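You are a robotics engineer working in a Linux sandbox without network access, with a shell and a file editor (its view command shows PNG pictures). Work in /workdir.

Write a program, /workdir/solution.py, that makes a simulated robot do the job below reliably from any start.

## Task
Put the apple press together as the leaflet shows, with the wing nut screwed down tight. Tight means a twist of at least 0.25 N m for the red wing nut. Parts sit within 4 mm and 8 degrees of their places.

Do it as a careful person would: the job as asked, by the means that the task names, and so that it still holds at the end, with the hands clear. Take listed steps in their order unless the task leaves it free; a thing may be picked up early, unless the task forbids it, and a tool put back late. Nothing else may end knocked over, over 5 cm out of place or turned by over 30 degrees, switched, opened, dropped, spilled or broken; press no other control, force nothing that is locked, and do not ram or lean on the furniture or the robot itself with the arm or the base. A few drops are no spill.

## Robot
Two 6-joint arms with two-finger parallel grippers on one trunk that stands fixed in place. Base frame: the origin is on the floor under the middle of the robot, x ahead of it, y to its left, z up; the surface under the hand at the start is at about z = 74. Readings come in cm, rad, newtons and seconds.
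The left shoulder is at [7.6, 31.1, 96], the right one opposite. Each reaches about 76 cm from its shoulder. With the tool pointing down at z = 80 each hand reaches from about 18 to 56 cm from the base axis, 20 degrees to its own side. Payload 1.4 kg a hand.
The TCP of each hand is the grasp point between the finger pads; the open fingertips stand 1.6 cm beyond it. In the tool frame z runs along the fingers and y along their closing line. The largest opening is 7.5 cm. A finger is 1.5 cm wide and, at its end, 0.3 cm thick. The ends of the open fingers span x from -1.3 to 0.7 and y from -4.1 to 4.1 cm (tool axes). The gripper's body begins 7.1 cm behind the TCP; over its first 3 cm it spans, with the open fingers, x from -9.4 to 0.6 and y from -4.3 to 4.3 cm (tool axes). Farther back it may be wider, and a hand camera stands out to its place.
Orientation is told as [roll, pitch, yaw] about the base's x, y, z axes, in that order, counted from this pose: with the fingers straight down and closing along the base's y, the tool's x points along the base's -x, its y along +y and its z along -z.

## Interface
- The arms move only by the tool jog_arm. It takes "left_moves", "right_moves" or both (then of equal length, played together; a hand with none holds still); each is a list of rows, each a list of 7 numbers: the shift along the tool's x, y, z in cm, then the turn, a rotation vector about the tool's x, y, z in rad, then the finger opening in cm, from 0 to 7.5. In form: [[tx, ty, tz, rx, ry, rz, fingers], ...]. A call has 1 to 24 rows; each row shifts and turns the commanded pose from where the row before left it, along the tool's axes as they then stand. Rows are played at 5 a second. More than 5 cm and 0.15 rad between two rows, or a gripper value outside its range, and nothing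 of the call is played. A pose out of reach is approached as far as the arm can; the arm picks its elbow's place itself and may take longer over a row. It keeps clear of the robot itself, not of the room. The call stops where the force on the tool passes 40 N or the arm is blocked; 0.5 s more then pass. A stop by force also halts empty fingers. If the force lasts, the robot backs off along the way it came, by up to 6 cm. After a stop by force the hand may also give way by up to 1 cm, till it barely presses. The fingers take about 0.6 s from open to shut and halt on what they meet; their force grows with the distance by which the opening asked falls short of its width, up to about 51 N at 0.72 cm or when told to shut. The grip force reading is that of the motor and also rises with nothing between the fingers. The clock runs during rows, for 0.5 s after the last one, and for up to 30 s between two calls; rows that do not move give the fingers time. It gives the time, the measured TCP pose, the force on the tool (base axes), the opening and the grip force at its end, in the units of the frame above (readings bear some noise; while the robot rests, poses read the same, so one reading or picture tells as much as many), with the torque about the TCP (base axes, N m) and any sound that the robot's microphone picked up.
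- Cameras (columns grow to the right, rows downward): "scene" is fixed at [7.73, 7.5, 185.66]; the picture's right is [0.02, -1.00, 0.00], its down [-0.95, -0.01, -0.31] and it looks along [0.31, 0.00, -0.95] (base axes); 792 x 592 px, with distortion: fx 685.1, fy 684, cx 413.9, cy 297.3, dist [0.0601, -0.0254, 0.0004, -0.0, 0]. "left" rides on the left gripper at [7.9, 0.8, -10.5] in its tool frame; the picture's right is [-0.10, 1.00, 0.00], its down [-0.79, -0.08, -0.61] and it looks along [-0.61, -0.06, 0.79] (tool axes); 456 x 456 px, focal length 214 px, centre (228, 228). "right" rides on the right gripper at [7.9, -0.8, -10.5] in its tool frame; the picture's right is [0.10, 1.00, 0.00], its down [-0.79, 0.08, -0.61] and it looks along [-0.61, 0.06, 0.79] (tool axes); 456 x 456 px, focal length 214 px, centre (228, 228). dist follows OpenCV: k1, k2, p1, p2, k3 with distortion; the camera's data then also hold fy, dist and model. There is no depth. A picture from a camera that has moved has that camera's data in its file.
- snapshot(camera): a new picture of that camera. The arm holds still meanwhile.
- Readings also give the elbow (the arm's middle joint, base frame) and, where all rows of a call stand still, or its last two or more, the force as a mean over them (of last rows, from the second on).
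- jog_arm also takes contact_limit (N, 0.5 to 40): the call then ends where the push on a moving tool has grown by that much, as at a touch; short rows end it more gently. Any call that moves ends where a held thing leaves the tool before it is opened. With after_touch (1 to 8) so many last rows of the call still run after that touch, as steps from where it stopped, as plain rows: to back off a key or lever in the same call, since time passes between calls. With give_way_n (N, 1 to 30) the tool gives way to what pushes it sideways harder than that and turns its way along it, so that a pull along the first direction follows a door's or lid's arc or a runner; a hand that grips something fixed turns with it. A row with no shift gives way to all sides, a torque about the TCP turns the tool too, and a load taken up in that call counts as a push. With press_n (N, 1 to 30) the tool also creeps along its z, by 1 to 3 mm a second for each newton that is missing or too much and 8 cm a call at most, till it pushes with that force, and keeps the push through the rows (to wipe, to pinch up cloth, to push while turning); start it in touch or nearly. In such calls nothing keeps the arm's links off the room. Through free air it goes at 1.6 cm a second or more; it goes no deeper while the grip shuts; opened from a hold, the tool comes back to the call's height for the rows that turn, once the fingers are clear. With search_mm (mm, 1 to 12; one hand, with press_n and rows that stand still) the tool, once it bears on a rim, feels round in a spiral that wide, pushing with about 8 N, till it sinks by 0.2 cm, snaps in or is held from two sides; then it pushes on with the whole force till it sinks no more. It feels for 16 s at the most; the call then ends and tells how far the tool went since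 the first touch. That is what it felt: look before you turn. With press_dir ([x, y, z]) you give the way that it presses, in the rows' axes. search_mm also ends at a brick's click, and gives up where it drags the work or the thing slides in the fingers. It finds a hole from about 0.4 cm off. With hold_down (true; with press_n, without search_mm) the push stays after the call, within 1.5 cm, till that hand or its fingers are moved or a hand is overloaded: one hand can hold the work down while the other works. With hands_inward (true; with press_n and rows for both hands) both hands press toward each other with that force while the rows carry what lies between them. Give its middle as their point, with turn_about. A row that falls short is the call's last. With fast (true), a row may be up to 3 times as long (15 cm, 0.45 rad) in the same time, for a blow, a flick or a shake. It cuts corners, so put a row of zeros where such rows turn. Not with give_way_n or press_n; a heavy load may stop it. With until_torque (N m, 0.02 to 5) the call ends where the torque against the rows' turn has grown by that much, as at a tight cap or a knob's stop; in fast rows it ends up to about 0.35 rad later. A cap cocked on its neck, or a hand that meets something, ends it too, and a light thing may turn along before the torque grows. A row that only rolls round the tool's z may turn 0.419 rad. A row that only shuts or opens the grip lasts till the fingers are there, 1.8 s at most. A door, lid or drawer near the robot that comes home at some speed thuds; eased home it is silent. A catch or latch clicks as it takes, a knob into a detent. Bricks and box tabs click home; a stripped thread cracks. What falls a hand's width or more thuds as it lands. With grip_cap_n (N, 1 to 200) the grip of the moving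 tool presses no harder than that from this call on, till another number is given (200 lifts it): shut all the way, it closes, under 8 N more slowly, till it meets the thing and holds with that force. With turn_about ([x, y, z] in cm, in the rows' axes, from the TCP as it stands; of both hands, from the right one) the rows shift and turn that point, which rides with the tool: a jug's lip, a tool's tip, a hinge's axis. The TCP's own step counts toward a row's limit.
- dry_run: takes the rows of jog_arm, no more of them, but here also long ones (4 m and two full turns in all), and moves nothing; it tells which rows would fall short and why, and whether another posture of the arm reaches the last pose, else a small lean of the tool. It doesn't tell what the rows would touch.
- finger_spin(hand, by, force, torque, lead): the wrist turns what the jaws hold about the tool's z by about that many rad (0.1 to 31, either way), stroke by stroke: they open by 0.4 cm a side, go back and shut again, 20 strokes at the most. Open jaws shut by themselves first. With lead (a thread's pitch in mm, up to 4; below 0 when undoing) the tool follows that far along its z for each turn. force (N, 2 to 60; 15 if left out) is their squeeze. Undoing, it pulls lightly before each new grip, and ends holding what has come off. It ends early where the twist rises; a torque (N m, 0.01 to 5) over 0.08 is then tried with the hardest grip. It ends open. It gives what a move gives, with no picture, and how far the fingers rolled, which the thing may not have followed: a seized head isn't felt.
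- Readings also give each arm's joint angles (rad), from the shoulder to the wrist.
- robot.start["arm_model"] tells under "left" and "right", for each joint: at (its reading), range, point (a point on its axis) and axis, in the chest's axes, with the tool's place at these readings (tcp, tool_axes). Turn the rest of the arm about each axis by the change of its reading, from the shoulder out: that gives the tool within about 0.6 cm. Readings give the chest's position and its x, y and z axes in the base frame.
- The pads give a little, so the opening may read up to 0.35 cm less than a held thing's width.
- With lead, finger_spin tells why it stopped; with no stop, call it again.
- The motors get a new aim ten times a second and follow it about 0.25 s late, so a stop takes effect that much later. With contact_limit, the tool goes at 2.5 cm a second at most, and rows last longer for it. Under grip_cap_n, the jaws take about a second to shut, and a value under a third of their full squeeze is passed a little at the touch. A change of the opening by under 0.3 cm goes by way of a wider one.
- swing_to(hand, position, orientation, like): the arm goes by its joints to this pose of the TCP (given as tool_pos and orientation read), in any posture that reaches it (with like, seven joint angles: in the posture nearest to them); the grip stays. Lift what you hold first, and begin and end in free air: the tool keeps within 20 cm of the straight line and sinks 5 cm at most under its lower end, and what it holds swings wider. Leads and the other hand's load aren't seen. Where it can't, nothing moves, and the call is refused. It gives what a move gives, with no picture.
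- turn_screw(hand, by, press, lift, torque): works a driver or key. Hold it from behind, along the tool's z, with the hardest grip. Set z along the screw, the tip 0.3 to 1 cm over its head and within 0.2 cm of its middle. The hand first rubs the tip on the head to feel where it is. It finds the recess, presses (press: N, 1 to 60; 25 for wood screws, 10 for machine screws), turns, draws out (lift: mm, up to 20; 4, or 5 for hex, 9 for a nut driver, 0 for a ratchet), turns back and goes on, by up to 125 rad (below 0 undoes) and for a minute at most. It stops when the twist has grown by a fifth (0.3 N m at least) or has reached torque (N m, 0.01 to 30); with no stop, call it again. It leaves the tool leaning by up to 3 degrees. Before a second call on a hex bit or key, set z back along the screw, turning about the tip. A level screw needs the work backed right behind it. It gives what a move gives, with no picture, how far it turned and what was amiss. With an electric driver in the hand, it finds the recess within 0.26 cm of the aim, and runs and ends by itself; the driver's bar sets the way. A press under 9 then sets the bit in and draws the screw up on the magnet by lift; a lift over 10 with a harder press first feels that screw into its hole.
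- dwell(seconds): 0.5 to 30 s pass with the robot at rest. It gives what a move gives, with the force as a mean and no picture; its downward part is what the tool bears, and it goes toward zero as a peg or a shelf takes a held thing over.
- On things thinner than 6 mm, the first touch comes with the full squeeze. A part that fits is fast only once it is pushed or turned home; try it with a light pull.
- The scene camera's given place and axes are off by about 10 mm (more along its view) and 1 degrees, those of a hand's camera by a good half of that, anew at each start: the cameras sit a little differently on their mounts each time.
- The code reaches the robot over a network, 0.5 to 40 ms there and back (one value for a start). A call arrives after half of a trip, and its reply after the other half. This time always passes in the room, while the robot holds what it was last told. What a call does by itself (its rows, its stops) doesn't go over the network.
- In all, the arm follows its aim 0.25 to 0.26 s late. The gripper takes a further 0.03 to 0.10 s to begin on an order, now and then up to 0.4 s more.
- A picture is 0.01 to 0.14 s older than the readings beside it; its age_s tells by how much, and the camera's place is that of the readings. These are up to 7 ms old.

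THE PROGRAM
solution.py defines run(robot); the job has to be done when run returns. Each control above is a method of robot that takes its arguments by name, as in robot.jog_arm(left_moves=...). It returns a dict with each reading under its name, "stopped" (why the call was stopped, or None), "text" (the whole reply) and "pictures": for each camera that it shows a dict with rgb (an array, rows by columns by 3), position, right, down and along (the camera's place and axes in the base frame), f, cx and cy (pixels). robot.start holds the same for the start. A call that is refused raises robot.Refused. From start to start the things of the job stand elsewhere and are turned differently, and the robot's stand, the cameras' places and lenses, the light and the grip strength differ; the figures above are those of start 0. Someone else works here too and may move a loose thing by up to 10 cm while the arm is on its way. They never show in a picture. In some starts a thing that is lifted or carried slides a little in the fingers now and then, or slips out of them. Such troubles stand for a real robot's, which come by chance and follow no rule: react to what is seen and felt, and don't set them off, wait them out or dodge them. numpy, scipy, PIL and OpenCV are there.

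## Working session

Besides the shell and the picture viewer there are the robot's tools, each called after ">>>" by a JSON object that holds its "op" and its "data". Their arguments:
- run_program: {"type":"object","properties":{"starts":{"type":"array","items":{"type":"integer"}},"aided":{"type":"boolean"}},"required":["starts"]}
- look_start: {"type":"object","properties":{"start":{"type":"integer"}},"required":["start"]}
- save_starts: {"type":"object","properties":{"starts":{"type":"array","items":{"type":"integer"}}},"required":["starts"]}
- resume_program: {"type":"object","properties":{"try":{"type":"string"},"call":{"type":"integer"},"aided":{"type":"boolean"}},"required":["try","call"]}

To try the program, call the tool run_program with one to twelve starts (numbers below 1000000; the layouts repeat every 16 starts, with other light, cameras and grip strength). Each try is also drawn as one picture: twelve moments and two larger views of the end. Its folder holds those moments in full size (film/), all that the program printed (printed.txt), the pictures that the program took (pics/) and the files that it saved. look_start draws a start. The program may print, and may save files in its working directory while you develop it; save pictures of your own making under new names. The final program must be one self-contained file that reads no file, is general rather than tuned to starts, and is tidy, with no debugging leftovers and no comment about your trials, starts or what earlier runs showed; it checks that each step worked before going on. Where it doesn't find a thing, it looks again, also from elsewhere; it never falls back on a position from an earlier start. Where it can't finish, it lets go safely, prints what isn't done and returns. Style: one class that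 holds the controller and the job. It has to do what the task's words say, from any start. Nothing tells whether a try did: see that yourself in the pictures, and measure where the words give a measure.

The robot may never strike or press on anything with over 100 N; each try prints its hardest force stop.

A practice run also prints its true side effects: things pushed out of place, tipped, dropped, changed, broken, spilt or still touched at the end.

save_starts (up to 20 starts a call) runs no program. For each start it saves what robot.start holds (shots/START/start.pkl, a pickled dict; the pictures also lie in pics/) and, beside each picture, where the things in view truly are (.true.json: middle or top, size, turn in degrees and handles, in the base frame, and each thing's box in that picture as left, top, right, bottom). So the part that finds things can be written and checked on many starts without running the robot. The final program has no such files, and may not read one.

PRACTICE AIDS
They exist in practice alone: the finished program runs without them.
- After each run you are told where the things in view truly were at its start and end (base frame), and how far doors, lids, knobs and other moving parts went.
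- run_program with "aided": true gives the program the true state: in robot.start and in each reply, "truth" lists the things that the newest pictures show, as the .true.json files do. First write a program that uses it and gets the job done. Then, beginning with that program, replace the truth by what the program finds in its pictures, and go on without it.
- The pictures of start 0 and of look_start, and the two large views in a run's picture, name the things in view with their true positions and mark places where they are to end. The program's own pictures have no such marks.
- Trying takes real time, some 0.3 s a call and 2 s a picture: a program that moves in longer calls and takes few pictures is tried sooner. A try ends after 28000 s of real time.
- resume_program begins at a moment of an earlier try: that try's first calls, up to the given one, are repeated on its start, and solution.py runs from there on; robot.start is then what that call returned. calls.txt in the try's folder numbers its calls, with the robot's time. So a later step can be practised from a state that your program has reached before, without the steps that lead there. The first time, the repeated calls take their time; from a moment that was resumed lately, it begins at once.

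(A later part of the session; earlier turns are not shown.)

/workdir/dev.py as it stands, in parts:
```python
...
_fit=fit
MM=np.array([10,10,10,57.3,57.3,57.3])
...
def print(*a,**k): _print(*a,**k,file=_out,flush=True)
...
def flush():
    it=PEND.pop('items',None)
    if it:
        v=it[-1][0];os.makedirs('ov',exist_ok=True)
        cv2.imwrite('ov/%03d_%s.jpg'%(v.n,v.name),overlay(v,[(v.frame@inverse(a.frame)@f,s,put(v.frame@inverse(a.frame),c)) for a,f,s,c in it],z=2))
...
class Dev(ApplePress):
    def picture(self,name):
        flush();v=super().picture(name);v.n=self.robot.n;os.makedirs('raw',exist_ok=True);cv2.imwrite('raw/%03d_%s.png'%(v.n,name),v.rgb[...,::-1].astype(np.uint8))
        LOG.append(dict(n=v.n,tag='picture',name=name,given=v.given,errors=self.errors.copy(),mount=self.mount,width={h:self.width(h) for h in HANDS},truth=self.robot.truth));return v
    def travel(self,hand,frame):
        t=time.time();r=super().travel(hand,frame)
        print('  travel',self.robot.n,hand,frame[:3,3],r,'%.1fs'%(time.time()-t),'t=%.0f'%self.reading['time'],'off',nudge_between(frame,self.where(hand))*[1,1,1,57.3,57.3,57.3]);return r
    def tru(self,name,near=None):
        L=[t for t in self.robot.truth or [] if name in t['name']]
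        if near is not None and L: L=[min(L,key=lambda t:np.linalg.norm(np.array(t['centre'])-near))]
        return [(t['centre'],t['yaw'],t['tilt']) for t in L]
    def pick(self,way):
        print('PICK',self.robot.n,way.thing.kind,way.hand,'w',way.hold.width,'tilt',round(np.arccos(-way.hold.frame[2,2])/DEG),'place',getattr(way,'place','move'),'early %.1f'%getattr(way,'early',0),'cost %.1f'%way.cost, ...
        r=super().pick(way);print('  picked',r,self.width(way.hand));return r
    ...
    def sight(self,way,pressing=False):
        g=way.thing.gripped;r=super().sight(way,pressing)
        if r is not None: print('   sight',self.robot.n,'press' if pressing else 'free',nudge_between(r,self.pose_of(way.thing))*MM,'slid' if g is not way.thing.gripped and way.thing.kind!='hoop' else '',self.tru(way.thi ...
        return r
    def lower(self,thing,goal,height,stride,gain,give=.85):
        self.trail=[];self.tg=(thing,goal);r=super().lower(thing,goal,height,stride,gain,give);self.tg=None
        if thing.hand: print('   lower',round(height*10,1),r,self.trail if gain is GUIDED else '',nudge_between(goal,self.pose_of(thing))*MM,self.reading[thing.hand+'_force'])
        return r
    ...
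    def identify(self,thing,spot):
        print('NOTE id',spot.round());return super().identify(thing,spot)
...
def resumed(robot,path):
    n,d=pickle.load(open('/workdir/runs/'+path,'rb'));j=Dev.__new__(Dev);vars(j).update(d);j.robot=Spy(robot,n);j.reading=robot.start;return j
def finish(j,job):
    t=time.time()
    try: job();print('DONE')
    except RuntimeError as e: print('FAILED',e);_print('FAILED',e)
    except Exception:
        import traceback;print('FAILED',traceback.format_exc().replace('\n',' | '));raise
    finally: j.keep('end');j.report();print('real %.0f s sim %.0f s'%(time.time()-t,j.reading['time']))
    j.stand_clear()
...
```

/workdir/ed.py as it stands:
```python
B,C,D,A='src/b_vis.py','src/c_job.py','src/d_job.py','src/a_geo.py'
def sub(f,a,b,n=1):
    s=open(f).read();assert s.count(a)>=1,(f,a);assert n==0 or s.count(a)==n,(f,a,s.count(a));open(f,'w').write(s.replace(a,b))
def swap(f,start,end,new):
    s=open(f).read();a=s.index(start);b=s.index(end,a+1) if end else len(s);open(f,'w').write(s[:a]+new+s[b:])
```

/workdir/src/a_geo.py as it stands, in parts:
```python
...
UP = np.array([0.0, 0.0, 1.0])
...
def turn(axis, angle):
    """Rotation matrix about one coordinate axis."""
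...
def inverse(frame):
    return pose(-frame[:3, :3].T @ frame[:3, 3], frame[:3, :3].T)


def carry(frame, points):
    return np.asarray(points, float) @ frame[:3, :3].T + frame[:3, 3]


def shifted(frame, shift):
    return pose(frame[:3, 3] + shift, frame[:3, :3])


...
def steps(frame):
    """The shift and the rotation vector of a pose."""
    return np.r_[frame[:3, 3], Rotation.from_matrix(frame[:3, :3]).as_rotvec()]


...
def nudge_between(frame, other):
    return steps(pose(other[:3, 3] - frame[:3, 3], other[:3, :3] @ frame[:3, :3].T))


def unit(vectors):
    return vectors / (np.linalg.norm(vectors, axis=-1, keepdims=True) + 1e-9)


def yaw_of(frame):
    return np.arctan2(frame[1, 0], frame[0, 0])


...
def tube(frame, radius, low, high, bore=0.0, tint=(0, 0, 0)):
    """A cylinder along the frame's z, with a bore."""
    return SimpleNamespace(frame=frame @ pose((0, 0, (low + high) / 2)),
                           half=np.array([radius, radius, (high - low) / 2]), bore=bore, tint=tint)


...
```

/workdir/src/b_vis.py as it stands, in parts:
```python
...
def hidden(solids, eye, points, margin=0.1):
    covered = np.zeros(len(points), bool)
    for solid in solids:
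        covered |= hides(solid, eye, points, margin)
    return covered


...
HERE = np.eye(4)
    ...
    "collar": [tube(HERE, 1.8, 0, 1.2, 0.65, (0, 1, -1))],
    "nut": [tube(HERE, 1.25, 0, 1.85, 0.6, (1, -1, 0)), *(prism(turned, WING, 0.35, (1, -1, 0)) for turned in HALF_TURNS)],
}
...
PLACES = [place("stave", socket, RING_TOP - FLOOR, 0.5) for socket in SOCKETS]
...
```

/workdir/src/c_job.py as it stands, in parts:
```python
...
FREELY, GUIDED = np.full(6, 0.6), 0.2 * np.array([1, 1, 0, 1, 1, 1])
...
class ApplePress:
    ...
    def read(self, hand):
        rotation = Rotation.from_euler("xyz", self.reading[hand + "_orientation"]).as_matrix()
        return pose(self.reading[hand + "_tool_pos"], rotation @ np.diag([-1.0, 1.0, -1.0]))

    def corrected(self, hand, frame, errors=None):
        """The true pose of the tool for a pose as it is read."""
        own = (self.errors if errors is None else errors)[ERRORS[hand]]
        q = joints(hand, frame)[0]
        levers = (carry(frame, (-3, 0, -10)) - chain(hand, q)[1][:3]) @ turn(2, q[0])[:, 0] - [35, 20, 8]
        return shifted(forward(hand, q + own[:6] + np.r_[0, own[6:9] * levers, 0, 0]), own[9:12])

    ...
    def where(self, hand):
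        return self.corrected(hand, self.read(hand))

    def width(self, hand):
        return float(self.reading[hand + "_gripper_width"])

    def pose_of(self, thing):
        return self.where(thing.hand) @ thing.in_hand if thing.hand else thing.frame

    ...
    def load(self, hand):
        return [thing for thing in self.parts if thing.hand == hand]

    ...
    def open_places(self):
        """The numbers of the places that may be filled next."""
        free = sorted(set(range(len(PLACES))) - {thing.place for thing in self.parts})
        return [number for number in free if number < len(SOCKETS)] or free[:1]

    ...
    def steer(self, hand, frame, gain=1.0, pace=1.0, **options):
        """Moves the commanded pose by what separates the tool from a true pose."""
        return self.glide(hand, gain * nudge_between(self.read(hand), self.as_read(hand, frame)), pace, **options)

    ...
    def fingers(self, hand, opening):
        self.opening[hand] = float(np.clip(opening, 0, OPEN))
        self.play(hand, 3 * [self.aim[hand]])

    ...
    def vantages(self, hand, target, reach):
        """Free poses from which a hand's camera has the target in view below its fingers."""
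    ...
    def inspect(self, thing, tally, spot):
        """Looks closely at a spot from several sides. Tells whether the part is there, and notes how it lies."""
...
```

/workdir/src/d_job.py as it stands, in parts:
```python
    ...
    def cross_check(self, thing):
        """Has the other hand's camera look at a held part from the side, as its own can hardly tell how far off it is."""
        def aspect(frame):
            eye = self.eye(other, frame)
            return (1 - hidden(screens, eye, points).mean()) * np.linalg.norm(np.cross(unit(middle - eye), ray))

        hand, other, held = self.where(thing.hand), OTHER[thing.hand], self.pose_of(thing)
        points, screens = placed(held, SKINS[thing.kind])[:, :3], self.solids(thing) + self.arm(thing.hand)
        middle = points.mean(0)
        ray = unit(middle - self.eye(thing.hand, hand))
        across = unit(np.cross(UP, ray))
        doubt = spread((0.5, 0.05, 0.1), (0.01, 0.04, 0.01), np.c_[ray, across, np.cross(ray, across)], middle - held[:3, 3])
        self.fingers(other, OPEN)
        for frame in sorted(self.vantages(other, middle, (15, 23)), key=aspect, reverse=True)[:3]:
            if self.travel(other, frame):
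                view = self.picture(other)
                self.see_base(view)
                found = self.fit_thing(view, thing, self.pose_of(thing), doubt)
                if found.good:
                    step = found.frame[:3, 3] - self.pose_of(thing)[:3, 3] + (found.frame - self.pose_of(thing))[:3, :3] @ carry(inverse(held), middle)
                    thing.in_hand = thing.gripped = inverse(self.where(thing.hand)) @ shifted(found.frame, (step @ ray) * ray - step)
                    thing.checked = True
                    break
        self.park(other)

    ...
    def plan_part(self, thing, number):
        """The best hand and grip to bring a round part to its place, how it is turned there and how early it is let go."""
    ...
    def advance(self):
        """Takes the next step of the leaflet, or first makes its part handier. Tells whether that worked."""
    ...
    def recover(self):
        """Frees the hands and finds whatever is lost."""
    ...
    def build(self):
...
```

```bash
cd /workdir && cat dev.py x9.py build.sh ev.sh crop.py; cat x12.py; ls runs | tail -30
```

```text
# ================================================================ development only
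import pickle,time,os
np.set_printoptions(suppress=True,precision=2,linewidth=220)
def overlay(view,items,z=3,crop=None,name=None):
    "items: (frame,shape,screens)"
    im=cv2.resize(np.clip(255*(view.rgb/255)**.8,0,255).astype(np.uint8)[...,::-1],None,fx=z,fy=z,interpolation=cv2.INTER_CUBIC)
    A=[]
    for frame,shape,screens in items:
        px,n,t,_=traced(view,frame,shape,screens)
        if not len(px): continue
        o,s=edge_offsets(view,px,n,t,1.25); A.append(px)
        for p,oo,ss in zip(px,o,s):
            cv2.circle(im,tuple(((p+.5)*z*8-4).astype(int).tolist()),7,(0,255,0) if abs(oo)<.6 and ss>3 else (255,0,255),-1,cv2.LINE_AA,3)
    if crop and A:
        A=np.vstack(A);c=((A.min(0)+A.max(0))/2*z).astype(int); c=np.clip(c,crop//2,np.array(im.shape[1::-1])-crop//2); im=im[c[1]-crop//2:c[1]+crop//2,c[0]-crop//2:c[0]+crop//2].copy()
    if name: cv2.putText(im,name,(3,16),0,.5,(0,255,255),1)
    return im
_fit=fit
MM=np.array([10,10,10,57.3,57.3,57.3])
_out=open('dbg.txt','a');_print=print
def print(*a,**k): _print(*a,**k,file=_out,flush=True)
LOG=[];PEND={}
def fit(view,frame,shape,doubt,screens=()):
    t=time.time();r=_fit(view,frame,shape,doubt,screens)
    import sys; who=sys._getframe(1); th=who.f_locals.get('thing'); tag=who.f_code.co_name+(':'+th.kind if th else '')
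    print('   fit',getattr(view,'n',''),view.name,tag,'share %.2f/%d'%(r.share,r.count),nudge_between(frame,r.frame)*[1,1,1,57.3,57.3,57.3],'sd',(np.sqrt(np.diag(r.doubt))*[10,10,10,57.3,57.3,57.3]).round(1))
    LOG.append(dict(n=view.n,tag=tag,cam=view.frame.copy(),prior=frame,frame=r.frame,doubt=doubt,screens=[vars(s) for s in screens]))
    if r.share>.3:
        PEND.setdefault('items',[]).append((SimpleNamespace(**vars(view)),r.frame,shape,screens))
    return r
def flush():
    it=PEND.pop('items',None)
    if it:
        v=it[-1][0];os.makedirs('ov',exist_ok=True)
        cv2.imwrite('ov/%03d_%s.jpg'%(v.n,v.name),overlay(v,[(v.frame@inverse(a.frame)@f,s,put(v.frame@inverse(a.frame),c)) for a,f,s,c in it],z=2))
class Spy:
    def __init__(s,r,n=0): s.r=r;s.start=r.start;s.Refused=r.Refused;s.n=n;s.truth=None
    def __getattr__(s,k):
        def f(**a):
            r=getattr(s.r,k)(**a);s.n+=1
            ex=[l for l in r['text'].split('\n') if l and 'stops so far' not in l and not l.startswith(('time','left_','right_','chest','left joints','right joints'))]
            if (ex and k!='snapshot') or r['stopped']: print('   call',s.n,k,r['stopped'],ex)
            if r.get('truth'): s.truth=r['truth']
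            return r
        return f
class Dev(ApplePress):
    def picture(self,name):
        flush();v=super().picture(name);v.n=self.robot.n;os.makedirs('raw',exist_ok=True);cv2.imwrite('raw/%03d_%s.png'%(v.n,name),v.rgb[...,::-1].astype(np.uint8))
        LOG.append(dict(n=v.n,tag='picture',name=name,given=v.given,errors=self.errors.copy(),mount=self.mount,width={h:self.width(h) for h in HANDS},truth=self.robot.truth));return v
    def travel(self,hand,frame):
        t=time.time();r=super().travel(hand,frame)
        print('  travel',self.robot.n,hand,frame[:3,3],r,'%.1fs'%(time.time()-t),'t=%.0f'%self.reading['time'],'off',nudge_between(frame,self.where(hand))*[1,1,1,57.3,57.3,57.3]);return r
    def tru(self,name,near=None):
        L=[t for t in self.robot.truth or [] if name in t['name']]
        if near is not None and L: L=[min(L,key=lambda t:np.linalg.norm(np.array(t['centre'])-near))]
        return [(t['centre'],t['yaw'],t['tilt']) for t in L]
    def pick(self,way):
        print('PICK',self.robot.n,way.thing.kind,way.hand,'w',way.hold.width,'tilt',round(np.arccos(-way.hold.frame[2,2])/DEG),'place',getattr(way,'place','move'),'early %.1f'%getattr(way,'early',0),'cost %.1f'%way.cost,way.thing.frame[:3,3])
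        r=super().pick(way);print('  picked',r,self.width(way.hand));return r
    def insert(self,way):
        r=super().insert(way);print('  inserted',self.robot.n,r is not None);return r
    def sight(self,way,pressing=False):
        g=way.thing.gripped;r=super().sight(way,pressing)
        if r is not None: print('   sight',self.robot.n,'press' if pressing else 'free',nudge_between(r,self.pose_of(way.thing))*MM,'slid' if g is not way.thing.gripped and way.thing.kind!='hoop' else '',self.tru(way.thing.kind,self.pose_of(way.thing)[:3,3]))
        return r
    def lower(self,thing,goal,height,stride,gain,give=.85):
        self.trail=[];self.tg=(thing,goal);r=super().lower(thing,goal,height,stride,gain,give);self.tg=None
        if thing.hand: print('   lower',round(height*10,1),r,self.trail if gain is GUIDED else '',nudge_between(goal,self.pose_of(thing))*MM,self.reading[thing.hand+'_force'])
        return r
    tg=None
    def glide(self,hand,nudge,pace=1.0,**o):
        r=super().glide(hand,nudge,pace,**o)
        if self.tg and self.tg[0].hand: self.trail.append(round(10*(self.pose_of(self.tg[0])[2,3]-self.tg[1][2,3])))
        return r
    def swivel(self,hand,angle,pace,**o):
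        r=super().swivel(hand,angle,pace,**o)
        if self.width(hand)<7 and self.nut.frame is not None: print('   swivel',self.robot.n,round(angle*57.3),r,self.width(hand),self.reading[hand+'_ft_torque'][2],self.nut.frame[:3,3],round(yaw_of(self.nut.frame)*57.3))
        return r
    def fingers(self,hand,opening):
        super().fingers(hand,opening)
        if not opening and self.nut.place and abs(self.width(hand)-2.45)>.1 and abs(self.width(hand)-5.93)>.1: print('   shut',self.robot.n,self.width(hand),self.reading[hand+'_grip_force'])
    def see_nut(self,hand,doubt):
        r=super().see_nut(hand,doubt);print('   nut',r,self.nut.frame[:3,3],round(yaw_of(self.nut.frame)*57.3),self.tru('nut'));return r
    def judge(self,thing):
        f=thing.frame;r=super().judge(thing);print('  judge',r,thing.kind,f[:3,3],'base',self.base.frame[:2,3],'lean %.1f'%(lean_of(f)*57.3),self.tru(thing.kind,f[:3,3]));return r
    def set_down(self,thing,then=None):
        print('NOTE setdown@%d'%self.robot.n);r=super().set_down(thing,then);print('NOTE',r);return r
    def hunt(self,thing):
        print('NOTE HUNT %s@%d'%(thing.kind,self.robot.n));self.keep('hunt%d'%self.robot.n);super().hunt(thing)
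        print('NOTE found@%d'%self.robot.n,thing.frame[:3,3],'lean %.0f'%(lean_of(thing.frame)*57.3),self.tru(thing.kind,thing.frame[:3,3]))
    def identify(self,thing,spot):
        print('NOTE id',spot.round());return super().identify(thing,spot)
    def advance(self):
        f=self.open_places()
        if not f or f[0]>9 or len(f)==10: self.keep(str(f[0]) if f else 'screw')
        t=time.time();r=super().advance();print('  step',r,'%.0f s'%(time.time()-t));return r
    def keep(self,tag):
        flush();d={k:v for k,v in vars(self).items() if k not in('robot','reading')}
        pickle.dump((self.robot.n,d),open('state_%s.pkl'%tag,'wb'));pickle.dump(LOG,open('log.pkl','wb'));print('KEPT',tag,'call',self.robot.n)
    def report(self):
        for h in HANDS:
            e=self.errors[ERRORS[h]];print(h,'q',e[:6]*57.3,'sag',e[6:9]*1e4,'sh',e[9:12],'he',e[12:15],e[15:]*57.3)
        print('base',self.base.frame[:3,3],yaw_of(self.base.frame)*57.3)
def resumed(robot,path):
    n,d=pickle.load(open('/workdir/runs/'+path,'rb'));j=Dev.__new__(Dev);vars(j).update(d);j.robot=Spy(robot,n);j.reading=robot.start;return j
def finish(j,job):
    t=time.time()
    try: job();print('DONE')
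    except RuntimeError as e: print('FAILED',e);_print('FAILED',e)
    except Exception:
        import traceback;print('FAILED',traceback.format_exc().replace('\n',' | '));raise
    finally: j.keep('end');j.report();print('real %.0f s sim %.0f s'%(time.time()-t,j.reading['time']))
    j.stand_clear()
def go_on(j):
    for _ in range(30):
        j.recover();j.advance()
        if j.tight: return
def run(robot):
    j=Dev(Spy(robot));finish(j,j.build)
#!/bin/bash
# build.sh [experiment]  -> solution.py
cd /workdir
if [ -z "$1" ]; then cat src/a_geo.py src/b_vis.py src/c_job.py src/d_job.py src/z_run.py > solution.py
else cat src/a_geo.py src/b_vis.py src/c_job.py src/d_job.py dev.py $1 > solution.py; fi
python3 -m py_compile solution.py
#!/bin/bash
# compact event log of a run
python3 - "$@" <<'P'
import sys,glob,re
for f in sorted(sum([glob.glob('/workdir/runs/%s*/dbg.txt'%a) for a in sys.argv[1:]],[])):
    print('==',f.split('/')[-2]);cur=''
    for l in open(f):
        l=l.rstrip();w=l.split()
        if not w: continue
        if w[0]=='PICK':
            if cur: print(cur)
            cur='%s %s %s w%s t%s p%s:'%(w[1],w[2],w[3][0],w[5],w[7],w[9])
        elif w[0]=='fit':
            sh=w[5].split('/')[0];tag=w[3].replace('fit_thing:','').replace('see_load','L').replace('see_base','B').split(':')[0]
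            if cur and float(sh)<.5 and 'HUNT' not in cur.split('found')[-1]: cur+=' %s@%s=%s'%(tag,w[1],w[5])
        elif w[0]=='lower' and w[2]=='False': cur+=' x'
        elif w[0]=='picked' and w[1]=='False': cur+=' NOPICK'
        elif w[0]=='inserted': cur+=' in' if w[2]=='True' else ' NOT-IN'
        elif w[0]=='travel' and ' False ' in l: cur+=' NOTRAVEL@'+w[1]
        elif w[0]=='call': cur+=' [%s %s]'%(w[1],re.sub(r'.*\[','',l)[1:75])
        elif w[0]=='shut': cur+=' shut'+w[2]
        elif w[0] in('RECOVER','FAILED','DONE','real','NOTE'): cur+=' '+l.strip()
    print(cur)
P
import sys,cv2,glob,numpy as np
from mont import mont
# crop.py run cols zoom x0,y0,x1,y1 items(n | on)   pictures are turned upright
run,cols,z,c=sys.argv[1],int(sys.argv[2]),float(sys.argv[3]),[int(a) for a in sys.argv[4].split(',')]
ims=[]
for it in sys.argv[5:]:
    ov=it[0]=='o';n=int(it.lstrip('o'));f=glob.glob(f'runs/{run}*/{"ov" if ov else "raw"}/{n:03d}_*')
    if not f: print('none',it);continue
    im=cv2.imread(f[0]);k=2 if ov else 1
    if not ov: im=(255*(im/255)**.8).astype(np.uint8)
    if 'scene' not in f[0]: im=im[::-1,::-1]
    im=cv2.resize(im[c[1]*k:c[3]*k,c[0]*k:c[2]*k],None,fx=z/k,fy=z/k,interpolation=cv2.INTER_CUBIC);cv2.putText(im,it,(3,14),0,.5,(0,255,255),1);ims.append(im)
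mont(ims,'v/m.png',cols)
def run(robot):
    j=resumed(robot,'022_start6/state_15.pkl');nut=j.nut
    way=j.plan_part(nut,15);hand=way.hand;j.pick(way)
    goal0=j.base.frame@PLACES[15].frame@way.turned
    j.travel(hand,shifted(goal0,1.5*UP)@inverse(nut.in_hand))
    j.see_base(j.picture(hand))
    for off,low in ((.4,-.4),(.4,-.7),(-.4,-.2),(0,-.4),(.1,-.4),(-.1,-.4)):
        goal=shifted(goal0,turn(2,yaw_of(j.where(hand)))@[off,0,0])
        j.steer(hand,shifted(goal,1.3*UP)@inverse(nut.in_hand));j.steer(hand,shifted(goal,1.3*UP)@inverse(nut.in_hand))
        j.lower(nut,goal,.43,.35,FREELY);j.lower(nut,goal,low,.3,GUIDED);j.swivel(hand,-FIRST_TURN,4*DEG)
        T=[]
        for k in range(7):
            T.append((round(10*(j.pose_of(nut)[2,3]-goal[2,3]),1),j.reading[hand+'_force'][2]))
            if k<6: j.glide(hand,np.r_[0,0,.4,0,0,0],.3)
        j.picture(hand);print('PULL',off,low,[(float(a),b) for a,b in T],j.tru('nut'))
        if T[-1][0]<11: break
    j.glide(hand,np.r_[0,0,-2,0,0,0],.3);print('PULL end',j.pose_of(nut)[2,3],j.reading[hand+'_force'],j.width(hand))
    flush()
011_start0
012_start0
013_start0
014_start0
015_start0
016_start0
017_start0
018_start12
018_start3
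018_start4
018_start6
019_start4
020_start10
020_start12
020_start3
020_start4
021_start15
022_start1
022_start14
022_start15
022_start2
022_start6
022_start8
024_start20
024_start21
024_start23
024_start25
024_start27
024_start29
025_start6
```

```bash
cd /workdir; ./ev.sh 022 | cut -c1-220 | grep -v ": in$" | head -60
```

```text
== 022_start1
51 stave r w1.2 t75 p7: x in
93 stave r w1.2 t75 p6: x x in
144 stave l w1.2 t65 p8: x x x x in
356 stave l w1.2 t30 p3: x x x x x x x x L@464=0.00/0 in
495 hoop l w2.4 t35 p10: x in
536 plate r w4.0 t55 p11: plate@542=0.19/207 NOPICK NOTE HUNT plate@542 NOTE id [68. -6. 75.] NOTE found@552 [67.07 -6.59 74.  ] lean 0 [([67.8, -6.4, 76.1], 110.0, 0)]
552 plate r w4.0 t50 p11: in plate@584=0.00/0 plate@584=0.00/0 plate@584=0.32/22 plate@584=0.32/70 plate@584=0.30/70 plate@584=0.33/97 plate@584=0.33/99 plate@584=0.32/102
584 spacer r w5.2 t50 p12: x in spacer@628=0.29/68 spacer@628=0.24/66 spacer@628=0.33/79
692 nut r w2.5 t50 p15: in [861 stopped in row 4 (left hand): the torque grew by the amount asked; the com] DONE real 1774 s sim 1342 s
== 022_start14
87 stave r w1.2 t65 p6: x in
156 stave l w1.2 t30 p9: x x in
291 stave l w1.2 t30 p4: x in
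360 stave l w1.2 t30 p2: L@391=0.00/0 in
432 plate r w4.0 t25 p11: in plate@470=0.33/99 plate@470=0.33/109 plate@470=0.42/112 plate@470=0.45/118
506 spacer r w5.2 t50 p13: [510 stops so far: 1, the hardest at 48 N', 'stopped in row 4 (right hand): the] [512 stops so far: 1, the hardest at 48 N']] [513 stops so far: 2, the hardest at 50 N', 'stopped in row 2 (righ
515 spacer r w5.2 t50 p13: [516 stops so far: 2, the hardest at 50 N']] [517 stops so far: 2, the hardest at 50 N']] [518 stops so far: 2, the hardest at 50 N']] [520 stops so far: 2, the hardest at 50 N']] [521 stops so
550 collar r w3.6 t25 p14: [551 stops so far: 2, the hardest at 50 N']] [552 stops so far: 2, the hardest at 50 N']] [554 stops so far: 2, the hardest at 50 N']] [555 stops so far: 2, the hardest at 50 N']] [556 stops so
580 nut r w2.5 t20 p15: [581 stops so far: 2, the hardest at 50 N']] [582 stops so far: 2, the hardest at 50 N']] [584 stops so far: 2, the hardest at 50 N']] [585 stops so far: 2, the hardest at 50 N']] [586 stops so fa
== 022_start15
72 stave r w1.2 t40 p6: x in
174 stave l w1.2 t30 p3: x in
243 stave l w1.2 t45 p8: x x x in
313 stave l w1.2 t30 p9: x x x in
457 plate r w4.0 t25 p11: in plate@493=0.24/98 plate@493=0.29/108 plate@493=0.24/118 plate@493=0.35/118
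493 spacer r w5.2 t25 p12: in spacer@526=0.45/94
560 collar l w3.6 t50 p14: x x L@611=0.49/43 in
615 nut r w2.5 t20 p15: in [773 stopped in row 23 (right hand): the torque grew by the amount asked; the c] DONE real 1640 s sim 1254 s
== 022_start2
126 stave l w1.2 t55 p8: rack@130=0.46/193 in
156 stave l w1.2 t40 p9: x in
192 stave l w1.2 t40 p4: x in
234 stave l w1.2 t40 p0: x in
304 stave r w1.2 t55 p2: x in
413 plate r w4.0 t35 p11: in plate@449=0.20/84 plate@449=0.25/97 plate@449=0.29/100 plate@449=0.35/109
449 spacer r w5.2 t30 p12: in spacer@483=0.34/93
544 nut r w2.5 t45 p15: in [700 stopped in row 8 (right hand): the torque grew by the amount asked; the co] [708 stopped in row 2 (right hand): the torque grew by the amount asked; the co] DONE real 1546 s sim 1167 s
== 022_start6
 [13 right hand out of reach, approached as far as the arm can: row 10 (row 10:] NOTRAVEL@13 leaflet@42=0.31/121 leaflet@42=0.14/98 leaflet@42=0.17/125 rack@42=0.33/551 hoop@42=0.31/121 hoop@42=0.24/90 plate@42=0.26/248 
103 stave l w1.2 t30 p5: x in
369 plate l w4.0 t50 p11: in plate@403=0.00/0 plate@403=0.00/0 plate@403=0.00/0 plate@403=0.30/13 plate@403=0.27/70 plate@403=0.33/83 plate@403=0.34/85 plate@403=0.32/90
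403 spacer r w5.2 t50 p12: B@415=0.44/57 in spacer@436=0.24/56 spacer@436=0.23/72 spacer@436=0.24/81
471 collar l w3.6 t45 p14: L@481=0.47/62 in
501 nut l w2.5 t40 p15: L@511=0.47/63 in [793 stopped in row 22 (left hand): the torque grew by the amount asked; the co] DONE real 1768 s sim 1274 s
== 022_start8
51 stave r w1.2 t75 p7: x in
121 stave l w1.2 t25 pmove: NOTE setdown@129 NOTE True
173 stave l w1.2 t70 p8: x in
299 stave l w1.2 t40 p4: x x in
437 plate r w4.0 t45 p11: plate@442=0.30/221 NOPICK NOTE HUNT plate@442 NOTE id [ 48. -21.  75.] NOTE found@450 [ 48.01 -20.65  74.  ] lean 0 [([48.8, -19.6, 76.1], 9.0, 0)]
450 plate l w4.0 t50 p11: in plate@486=0.00/0 plate@486=0.00/0 plate@486=0.00/0 plate@486=0.28/15 plate@486=0.25/51 plate@486=0.30/81 plate@486=0.39/83 plate@486=0.30/102
486 spacer r w5.2 t45 p12: in spacer@522=0.42/66 spacer@522=0.42/66 spacer@522=0.35/76
582 nut r w2.5 t45 p15: in [745 stopped in row 8 (left hand): the torque grew by the amount asked; the com] DONE real 1621 s sim 1256 s
```

```bash
cd /workdir && python3 - <<'P'
from ed import *
sub(B,'"nut": [tube(HERE, 1.25, 0, 1.85','"nut": [tube(HERE, 1.25, 0.08, 1.85')
sub(D,'''                    step = found.frame[:3, 3] - self.pose_of(thing)[:3, 3] + (found.frame - self.pose_of(thing))[:3, :3] @ carry(inverse(held), middle)
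                    thing.in_hand = thing.gripped = inverse(self.where(thing.hand)) @ shifted(found.frame, (step @ ray) * ray - step)
''','''                    step = carry(found.frame - self.pose_of(thing), carry(inverse(held), middle))
                    held = shifted(found.frame, (step @ ray) * ray - step)
                    thing.in_hand = thing.gripped = inverse(self.where(thing.hand)) @ held
''')
sub('dev.py','''    def identify(self,thing,spot):
        print('NOTE id',spot.round());return super().identify(thing,spot)
''','''    def inspect(self,thing,tally,spot):
        print('NOTE id',spot.round());return super().inspect(thing,tally,spot)
    def recognise(self,thing,tally,spot,views):
        global QUIET
        QUIET=True;t=time.time();r=super().recognise(thing,tally,spot,views);QUIET=False
        print('  recognise',self.robot.n,spot,None if r is None else (r[:3,3],r[:3,2]),'%.0fs'%(time.time()-t));return r
    def count_in(self,tally,view,thing):
        super().count_in(tally,view,thing)
        pickle.dump((vars(view)|dict(rgb=view.rgb.astype(np.uint8)),self.robot.truth),open('hv_%03d.pkl'%view.n,'wb'))
    def cross_check(self,thing):
        a=self.pose_of(thing);super().cross_check(thing)
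        print('NOTE cross@%d'%self.robot.n,thing.checked,'slid' if thing.slid else '',(nudge_between(a,self.pose_of(thing))*MM).round(1))
    def thread_on(self,goal):
        r=super().thread_on(goal);print('NOTE thread@%d'%self.robot.n,r);return r
''')
sub('dev.py','''    t=time.time();r=_fit(view,frame,shape,doubt,screens)
''','''    t=time.time();r=_fit(view,frame,shape,doubt,screens)
    if QUIET: return r
''')
sub('dev.py','LOG=[];PEND={}','LOG=[];PEND={};QUIET=False')
sub('dev.py','''j.reading=robot.start;return j''','''j.reading=robot.start
    for t in j.things:
        for k,v in dict(taken=None,slid=False,checked=False).items(): vars(t).setdefault(k,v)
    return j''')
sub('dev.py',"""'slid' if g is not way.thing.gripped and way.thing.kind!='hoop' else ''""","""'slid' if way.thing.slid else ''""")
P
cat > x13.py <<'P'
def run(robot):
    j=resumed(robot,'022_start6/state_15.pkl');nut=j.nut
    way=j.plan_part(nut,15);hand=way.hand;j.pick(way)
    goal0=j.base.frame@PLACES[15].frame@way.turned
    j.travel(hand,shifted(goal0,1.5*UP)@inverse(nut.in_hand))
    goal0=j.sight(way);j.cross_check(nut);goal0=j.sight(way)
    g=Dev.glide;T=[]
    def glide(s,hand,nudge,pace=1.0,**o):
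        r=g(s,hand,nudge,pace,**o);T.append((round(10*(s.pose_of(nut)[2,3]-goal[2,3]),1).item(),round(10*(s.aim[hand]-s.read(hand))[2,3],1).item(),s.reading[hand+'_force'][2]));return r
    Dev.glide=glide
    for off in (.45,-.45,.25,-.25,0,.1,-.1):
        goal=shifted(goal0,turn(2,yaw_of(j.where(hand)))@[off,0,0])
        j.steer(hand,shifted(goal,1.3*UP)@inverse(nut.in_hand));j.steer(hand,shifted(goal,1.3*UP)@inverse(nut.in_hand))
        j.lower(nut,goal,.43,.35,FREELY);T[:]=T[-1:];r=j.thread_on(goal)
        j.picture(hand);print('PULL',off,r,T,j.tru('nut'))
        if r: break
    print('PULL end',j.pose_of(nut)[2,3],j.reading[hand+'_force'],j.width(hand))
    flush()
P
./build.sh x13.py; grep -n "def carry" -A2 src/a_geo.py
```

```text
64:def carry(frame, points):
65-    return np.asarray(points, float) @ frame[:3, :3].T + frame[:3, 3]
66-
```

>>> {"op": "resume_program", "data": {"try": "022_start6", "call": 501, "aided": true}}

```text
start 6: the program ran to its end; ended at 823 s after 32 calls; force stops 0; side effects: ap nut is still touched; picture: runs/026_start6/film.png
truly, at the start (base frame, cm): beech stave middle [45.3, 43.9, 80.0], turned -100.0 degrees; beech stave middle [44.5, 39.7, 80.0], turned -100.0 degrees; beech stave middle [43.8, 35.6, 80.0], turned -100.0 degrees; beech stave middle [43.0, 31.5, 80.0], turned -100.0 degrees; beech stave middle [42.3, 27.3, 80.0], turned -100.0 degrees; beech stave middle [39.4, 45.0, 80.0], turned -100.0 degrees; beech stave middle [38.6, 40.8, 80.0], turned -100.0 degrees; beech stave middle [37.9, 36.7, 80.0], turned -100.0 degrees; beech stave middle [37.1, 32.6, 80.0], turned -100.0 degrees; beech stave middle [36.4, 28.4, 80.0], turned -100.0 degrees; steel hoop middle [64.4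, 42.3, 74.9], turned -170.0 degrees; round pressing plate middle [48.5, -20.8, 76.1], turned 167.0 degrees; spacer block middle [39.5, -5.3, 75.7], turned 95.0 degrees; spacer block middle [65.6, -20.7, 75.7], turned -16.0 degrees; brass thrust collar middle [68.6, 19.3, 74.6], turned -94.0 degrees; red wing nut middle [56.2, -5.8, 75.5], turned -13.0 degrees
truly, at the end (base frame, cm): beech stave middle [51.1, 6.9, 83.0], turned -126.0 degrees; beech stave middle [48.9, 13.3, 83.0], turned 161.0 degrees; beech stave middle [57.9, 16.2, 83.0], turned -127.0 degrees; beech stave middle [51.1, 16.2, 83.0], turned -54.0 degrees; beech stave middle [60.0, 9.7, 83.0], turned 162.0 degrees; beech stave middle [54.4, 5.7, 83.0], turned -89.0 degrees; beech stave middle [49.0, 9.7, 83.0], turned -163.0 degrees; beech stave middle [60.0, 13.3, 83.0], turned -161.0 degrees; beech stave middle [54.5, 17.3, 83.0], turned -90.0 degrees; steel hoop middle [54.6, 11.6, 87.3], turned -167.0 degrees; round pressing plate middle [54.4, 11.6, 80.1], turned 162.0 degrees; spacer block middle [54.5, 11.6, 87.5], turned 94.0 degrees; spacer block middle [54.4, 11.5, 84.0], turned 24.0 degrees; brass thrust collar middle [54.5, 11.6, 89.9], turned -85.0 degrees; red wing nut middle [54.5, 11.5, 93.0], turned -44.0 degrees; green press base middle [53.2, 11.5, 82.9], turned -90.0 degrees
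```

```bash
cd /workdir && cut -c1-420 runs/026_start6/dbg.txt
```

```text
PICK 501 nut left w 2.5 tilt 40 place 15 early 0.0 cost 3.7 [56.55 -6.3  74.  ]
  travel 503 left [56.11 -6.2  79.44] True 3.3s t=788 off [-0.13  0.01  0.11 -0.09  0.26 -0.77]
   fit 504 left fit_thing:nut share 0.65/82 [-0.22 -0.1   0.03 -0.06  0.01 -1.18] sd [1.  0.3 0.5 0.3 0.3 0.4]
  picked True 2.42
  travel 510 left [54.7  11.09 94.75] True 6.7s t=800 off [-0.25  0.01 -0.46  0.16  0.95  0.27]
   fit 511 left see_base share 0.80/61 [ 0.05  0.08  0.03 -0.05 -0.08 -0.  ] sd [0.3 0.1 0.2 0.1 0.2 0.2]
   fit 511 left see_load:nut share 0.59/63 [ 0.08  0.   -0.03 -0.15  0.13 -0.19] sd [0.7 0.3 0.2 0.5 0.3 0.3]
   fit 511 left see_load:nut share 0.68/61 [ 0.28 -0.09 -0.06 -0.63  0.46 -0.28] sd [1.  0.5 0.2 0.7 0.4 0.3]
   fit 511 left see_load:nut share 0.68/62 [ 0.32 -0.14 -0.07 -0.44  0.5  -1.17] sd [1.1 0.4 0.2 0.6 0.4 0.4]
   sight 511 free [-2.27 -0.74  9.8   0.06  1.16  0.08]  [([54.3, 11.4, 94.0], -15.0, 1)]
NOTE cross@512 False  [-0.2  0.1 -0.4 -0.  -0.   0. ]
   fit 513 left see_base share 0.75/61 [ 0.05  0.09  0.01 -0.15  0.02  0.  ] sd [0.3 0.1 0.2 0.1 0.2 0.2]
   fit 513 left see_load:nut share 0.55/63 [ 0.09 -0.   -0.02 -0.17 -0.06 -0.23] sd [0.7 0.3 0.2 0.5 0.4 0.3]
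   fit 513 left see_load:nut share 0.70/60 [ 0.37 -0.13 -0.12 -0.1   1.98 -0.13] sd [1.  0.4 0.2 0.6 0.4 0.4]
   fit 513 left see_load:nut share 0.72/60 [ 0.41 -0.14 -0.14 -0.05  2.25 -0.06] sd [1.  0.4 0.2 0.6 0.4 0.4]
   sight 513 free [-2.63 -0.95  9.58  0.14  0.88  0.04]  [([54.3, 11.4, 94.0], -15.0, 1)]
   lower 4.3 True  [ 1.26 -0.32  4.4  -0.02 -0.2  -0.1 ] [-2.2, 0.2, -1.2]
   lower -5.0 True [3, 0, -1, -1] [ 3.03 -1.44 -1.22 -0.46 -1.09 -0.09] [3.3, -1.9, 3.2]
   swivel 525 -30 True 2.42 0.09 [56.33 -6.4  74.03] -14
NOTE thread@532 True
PULL 0.45 True [(4.4, 2.6, -1.2), (2.6, 1.4, 0.6), (-0.4, 1.5, -0.9), (-1.2, -0.6, 4.3), (-1.2, -1.0, 3.2), (-0.4, 0.7, -2.1), (-0.3, 3.0, -7.1), (0.5, 4.7, -10.6), (1.3, 6.4, -13.9), (1.7, 8.4, -14.7), (2.2, 10.4, -18.5), (0.6, 5.0, -2.2)] [([54.5, 11.5, 93.0], -44.0, 0)]
PULL end 91.59836761269028 [11.0, -3.6, -2.2] 2.42
```

```bash
cd /workdir && python3 - <<'P'
from ed import *
sub(D,'''            return (1 - hidden(screens, eye, points).mean()) * np.linalg.norm(np.cross(unit(middle - eye), ray))
''','''            sight = middle - eye
            return (1 - hidden(screens, eye, points).mean()) * np.linalg.norm(np.cross(sight, ray)) / (sight @ sight)
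''')
sub(D,"self.vantages(other, middle, (15, 23))","self.vantages(other, middle, (15, 36))")
P
sed -i 's/for off in (.45,-.45,.25,-.25,0,.1,-.1)/for off in (.9,-.9,.7,-.7,-.5,-.3,0,.1,-.1)/' x13.py; ./build.sh x13.py
```

```text
(no output)
```

>>> {"op": "resume_program", "data": {"try": "022_start6", "call": 501, "aided": true}}

```text
start 6: the program ran to its end; ended at 956 s after 144 calls; force stops 0; side effects: ap nut is still touched; picture: runs/027_start6/film.png
truly, at the start (base frame, cm): beech stave middle [45.3, 43.9, 80.0], turned -100.0 degrees; beech stave middle [44.5, 39.7, 80.0], turned -100.0 degrees; beech stave middle [43.8, 35.6, 80.0], turned -100.0 degrees; beech stave middle [43.0, 31.5, 80.0], turned -100.0 degrees; beech stave middle [42.3, 27.3, 80.0], turned -100.0 degrees; beech stave middle [39.4, 45.0, 80.0], turned -100.0 degrees; beech stave middle [38.6, 40.8, 80.0], turned -100.0 degrees; beech stave middle [37.9, 36.7, 80.0], turned -100.0 degrees; beech stave middle [37.1, 32.6, 80.0], turned -100.0 degrees; beech stave middle [36.4, 28.4, 80.0], turned -100.0 degrees; steel hoop middle [64.4, 42.3, 74.9], turned -170.0 degrees; round pressing plate middle [48.5, -20.8, 76.1], turned 167.0 degrees; spacer block middle [39.5, -5.3, 75.7], turned 95.0 degrees; spacer block middle [65.6, -20.7, 75.7], turned -16.0 degrees; brass thrust collar middle [68.6, 19.3, 74.6], turned -94.0 degrees; red wing nut middle [56.2, -5.8, 75.5], turned -13.0 degrees
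truly, at the end (base frame, cm): beech stave middle [51.1, 6.8, 83.0], turned -126.0 degrees; beech stave middle [49.0, 13.3, 83.0], turned 160.0 degrees; beech stave middle [57.9, 16.2, 83.0], turned -127.0 degrees; beech stave middle [51.1, 16.2, 83.0], turned -54.0 degrees; beech stave middle [60.0, 9.7, 83.0], turned 162.0 degrees; beech stave middle [54.5, 5.7, 83.0], turned -89.0 degrees; beech stave middle [49.0, 9.7, 83.0], turned -163.0 degrees; beech stave middle [60.0, 13.3, 83.0], turned -161.0 degrees; beech stave middle [54.5, 17.3, 83.0], turned -90.0 degrees; steel hoop middle [54.6, 11.6, 87.3], turned -167.0 degrees; round pressing plate middle [54.5, 11.6, 80.1], turned 162.0 degrees; spacer block middle [54.6, 11.6, 87.5], turned 94.0 degrees; spacer block middle [54.5, 11.4, 84.0], turned 24.0 degrees; brass thrust collar middle [54.5, 11.5, 89.9], turned -85.0 degrees; red wing nut middle [54.5, 11.5, 93.0], turned -45.0 degrees; green press base middle [53.2, 11.5, 82.9], turned -90.0 degrees
```

```bash
cd /workdir && cut -c1-420 runs/027_start6/dbg.txt | tail -n +10 | grep -v "lower 4.3\|swivel"
```

```text
   sight 511 free [-3.14 -0.35  9.93  0.08  0.95  0.09]  [([54.3, 11.5, 94.0], -15.0, 1)]
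  travel 514 right [ 48.19  -5.98 104.12] True 9.7s t=810 off [ 0.22 -0.02 -0.09 -0.04 -0.16 -0.26]
   fit 515 right see_base share 0.66/104 [-0.22  0.2  -0.12 -0.1   0.09  0.04] sd [0.2 0.4 0.3 0.2 0.1 0.2]
   fit 515 right fit_thing:nut share 0.74/44 [-0.11  0.1  -0.05  0.14  0.42  0.  ] sd [0.7 2.5 0.9 0.7 1.  0.7]
  travel 517 right [ 24. -47. 104.] True 8.5s t=818 off [ 0.21  0.04 -0.3   0.12 -0.33  0.73]
NOTE cross@517 True  [-1.1  1.6  0.7  0.1  0.4 -0.1]
   fit 518 left see_base share 0.78/62 [ 0.03  0.07  0.   -0.11 -0.04 -0.  ] sd [0.3 0.1 0.2 0.1 0.2 0.2]
   fit 518 left see_load:nut share 0.48/63 [ 0.04 -0.02 -0.02 -0.13 -0.06 -0.1 ] sd [0.8 0.3 0.2 0.5 0.5 0.3]
   sight 518 free [-3.83  0.13 10.5   0.12  1.31 -0.1 ]  [([54.3, 11.5, 94.1], -15.0, 1)]
   lower -5.0 True [2, 1, 1] [ 2.39 -1.23  0.94 -0.26 -0.98 -0.09] [-0.2, 0.5, 3.1]
NOTE thread@535 False
PULL 0.9 False [(2.7, 4.3, -0.9), (1.9, 2.1, 0.6), (1.4, -0.3, 1.7), (0.9, -1.5, 3.1), (1.6, 0.4, -1.6), (2.7, 1.7, -2.1), (4.9, 2.0, -2.7), (4.7, 4.7, -2.2), (7.7, 4.2, -1.3), (9.7, 4.6, -2.6)] [([53.9, 12.0, 94.0], -44.0, 0)]
   lower -5.0 True [2, 1, 1] [ 4.08 -2.    0.84 -0.64 -1.26 -0.03] [1.3, -0.2, 7.2]
NOTE thread@552 False
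PULL -0.9 False [(3.4, 3.7, -3.0), (2.0, 2.2, 0.6), (1.2, -0.0, 1.8), (0.8, -1.9, 7.2), (1.7, -0.2, -1.2), (2.2, 1.8, -1.4), (2.3, 4.1, -2.2), (5.4, 3.5, -2.2), (7.3, 4.0, -3.4), (10.5, 3.4, -1.0)] [([55.0, 10.4, 94.1], -44.0, 0)]
   lower -5.0 True [1, 1, 1, 1] [ 3.47 -0.92  0.54 -0.4  -1.16  0.07] [-5.4, 2.5, 2.1]
NOTE thread@570 False
PULL 0.7 False [(5.2, 1.8, 0.3), (1.5, 2.5, 0.8), (1.3, -0.2, 3.7), (0.7, -2.6, 6.0), (0.5, -3.6, 2.1), (-0.4, -0.2, -3.3), (-0.0, 1.9, -3.5), (1.9, 2.5, -3.1), (2.5, 4.3, -3.1), (4.8, 4.5, -3.5), (8.6, 3.2, -2.6)] [([54.4, 11.7, 93.9], -45.0, 1)]
   lower -5.0 True [3, 1, 1] [ 2.34 -1.65  1.18 -0.32 -0.83  0.12] [-0.8, 0.1, 3.6]
NOTE thread@588 False
PULL -0.7 False [(2.9, 5.4, -2.6), (3.0, 2.3, -0.9), (1.5, 0.8, 0.7), (1.2, -0.7, 3.6), (1.7, 1.3, -1.7), (2.2, 3.3, -0.8), (4.2, 3.8, -2.0), (6.5, 4.0, -3.2), (8.1, 4.9, -2.9), (12.0, 3.5, -3.5)] [([54.9, 10.7, 94.2], -44.0, 0)]
   lower -5.0 True [2, 1, 1, 1] [ 3.49  0.25  0.71 -0.34 -0.93  0.01] [-0.1, -1.5, 7.4]
NOTE thread@607 False
PULL -0.5 False [(5.2, 1.3, 0.1), (1.9, 1.6, 0.7), (1.2, -0.6, 5.4), (0.9, -3.3, 5.4), (0.7, -4.3, 7.4), (1.5, -2.5, -0.2), (1.4, 0.1, 0.9), (2.2, 1.7, -1.4), (2.4, 4.0, -3.4), (5.5, 3.4, -2.1), (8.1, 3.3, -1.5)] [([54.9, 10.8, 93.8], -45.0, 1)]
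   lower -5.0 True [4, 1, 1] [ 0.93 -0.6   0.77 -0.29 -0.48  0.16] [0.5, -0.5, 6.8]
NOTE thread@625 False
PULL -0.3 False [(3.9, 4.9, -1.8), (3.7, 2.1, -0.3), (1.4, 1.5, 1.8), (0.8, -0.8, 6.8), (1.6, 1.0, -2.6), (2.5, 2.5, -1.5), (4.0, 3.5, -2.1), (5.9, 4.1, -2.4), (7.0, 5.5, -2.8), (10.6, 4.4, -1.4)] [([54.9, 11.0, 94.1], -45.0, 0)]
   lower -5.0 True [1, -1, -1] [-0.75  0.67 -1.3  -0.17  0.14  0.09] [-1.9, 0.3, 7.5]
NOTE thread@644 True
PULL 0 True [(3.4, 3.2, -1.3), (1.2, 2.4, 0.0), (-0.7, 1.3, 1.3), (-1.3, -0.5, 7.5), (-0.8, 1.5, 0.0), (-0.2, 3.4, -3.7), (0.5, 5.1, -6.2), (1.1, 7.0, -9.0), (1.6, 9.0, -12.0), (1.8, 11.3, -13.5), (0.5, 5.6, 0.7)] [([54.5, 11.5, 93.0], -45.0, 0)]
PULL end 91.57566396670175 [6.0, -2.7, 0.7] 2.42
```

```bash
cd /workdir
cat > drop.py <<'P'
class Dropper(Dev):
    "opens the fingers part of the way through a carry"
    drops=None;armed=None
    def travel(self,hand,frame):
        L=self.load(hand)
        if L and self.drops and sys._getframe(1).f_code.co_name=='insert':
            key=L[0].kind if L[0].kind!='stave' else 'stave%d'%(10-len(self.open_places()))
            if self.drops.get(key): self.armed=self.drops[key].pop(0)
        return super().travel(hand,frame)
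    def play(self,hand,frames,**o):
        if self.armed is None: return super().play(hand,frames,**o)
        k=int(self.armed*(len(frames)-4));self.armed=None;th=self.load(hand)[0]
        first=max(0,k-18)
        if first and not super().play(hand,frames[:first]): return False
        part=frames[first:k+6];part+=part[-1:]*(k+6-first-len(part))
        rows=[[*map(float,steps(inverse(a)@b)),float(min(7.5,th.width+1.2) if k<=first+i<k+3 else 0)] for i,(a,b) in enumerate(zip([self.aim[hand]]+part,part))]
        print('NOTE DROP',th.kind,'at',(self.corrected(hand,frames[k])@th.in_hand)[:3,3].round(1))
        self.reading=self.robot.jog_arm(**{hand+'_moves':rows});self.aim[hand]=part[-1]
        if self.reading['stopped']: self.aim[hand],self.aim_known[hand]=self.read(hand),False
        self.fingers(hand,0)
        if th.hand: print('NOTE still held');return super().play(hand,frames[k+6:]+frames[-1:])
        return False
import sys
P
cat > x14.py <<'P'
def run(robot):
    j=resumed(robot,'022_start6/state_15.pkl');j.__class__=Dropper;j.drops={'nut':[0.1,0.35,0.0,0.6]}
    def job():
        for _ in range(12):
            j.recover()
            if not j.open_places(): return
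            j.advance()
    finish(j,job)
P
./build.sh "drop.py x14.py"
```

```text
(no output)
```

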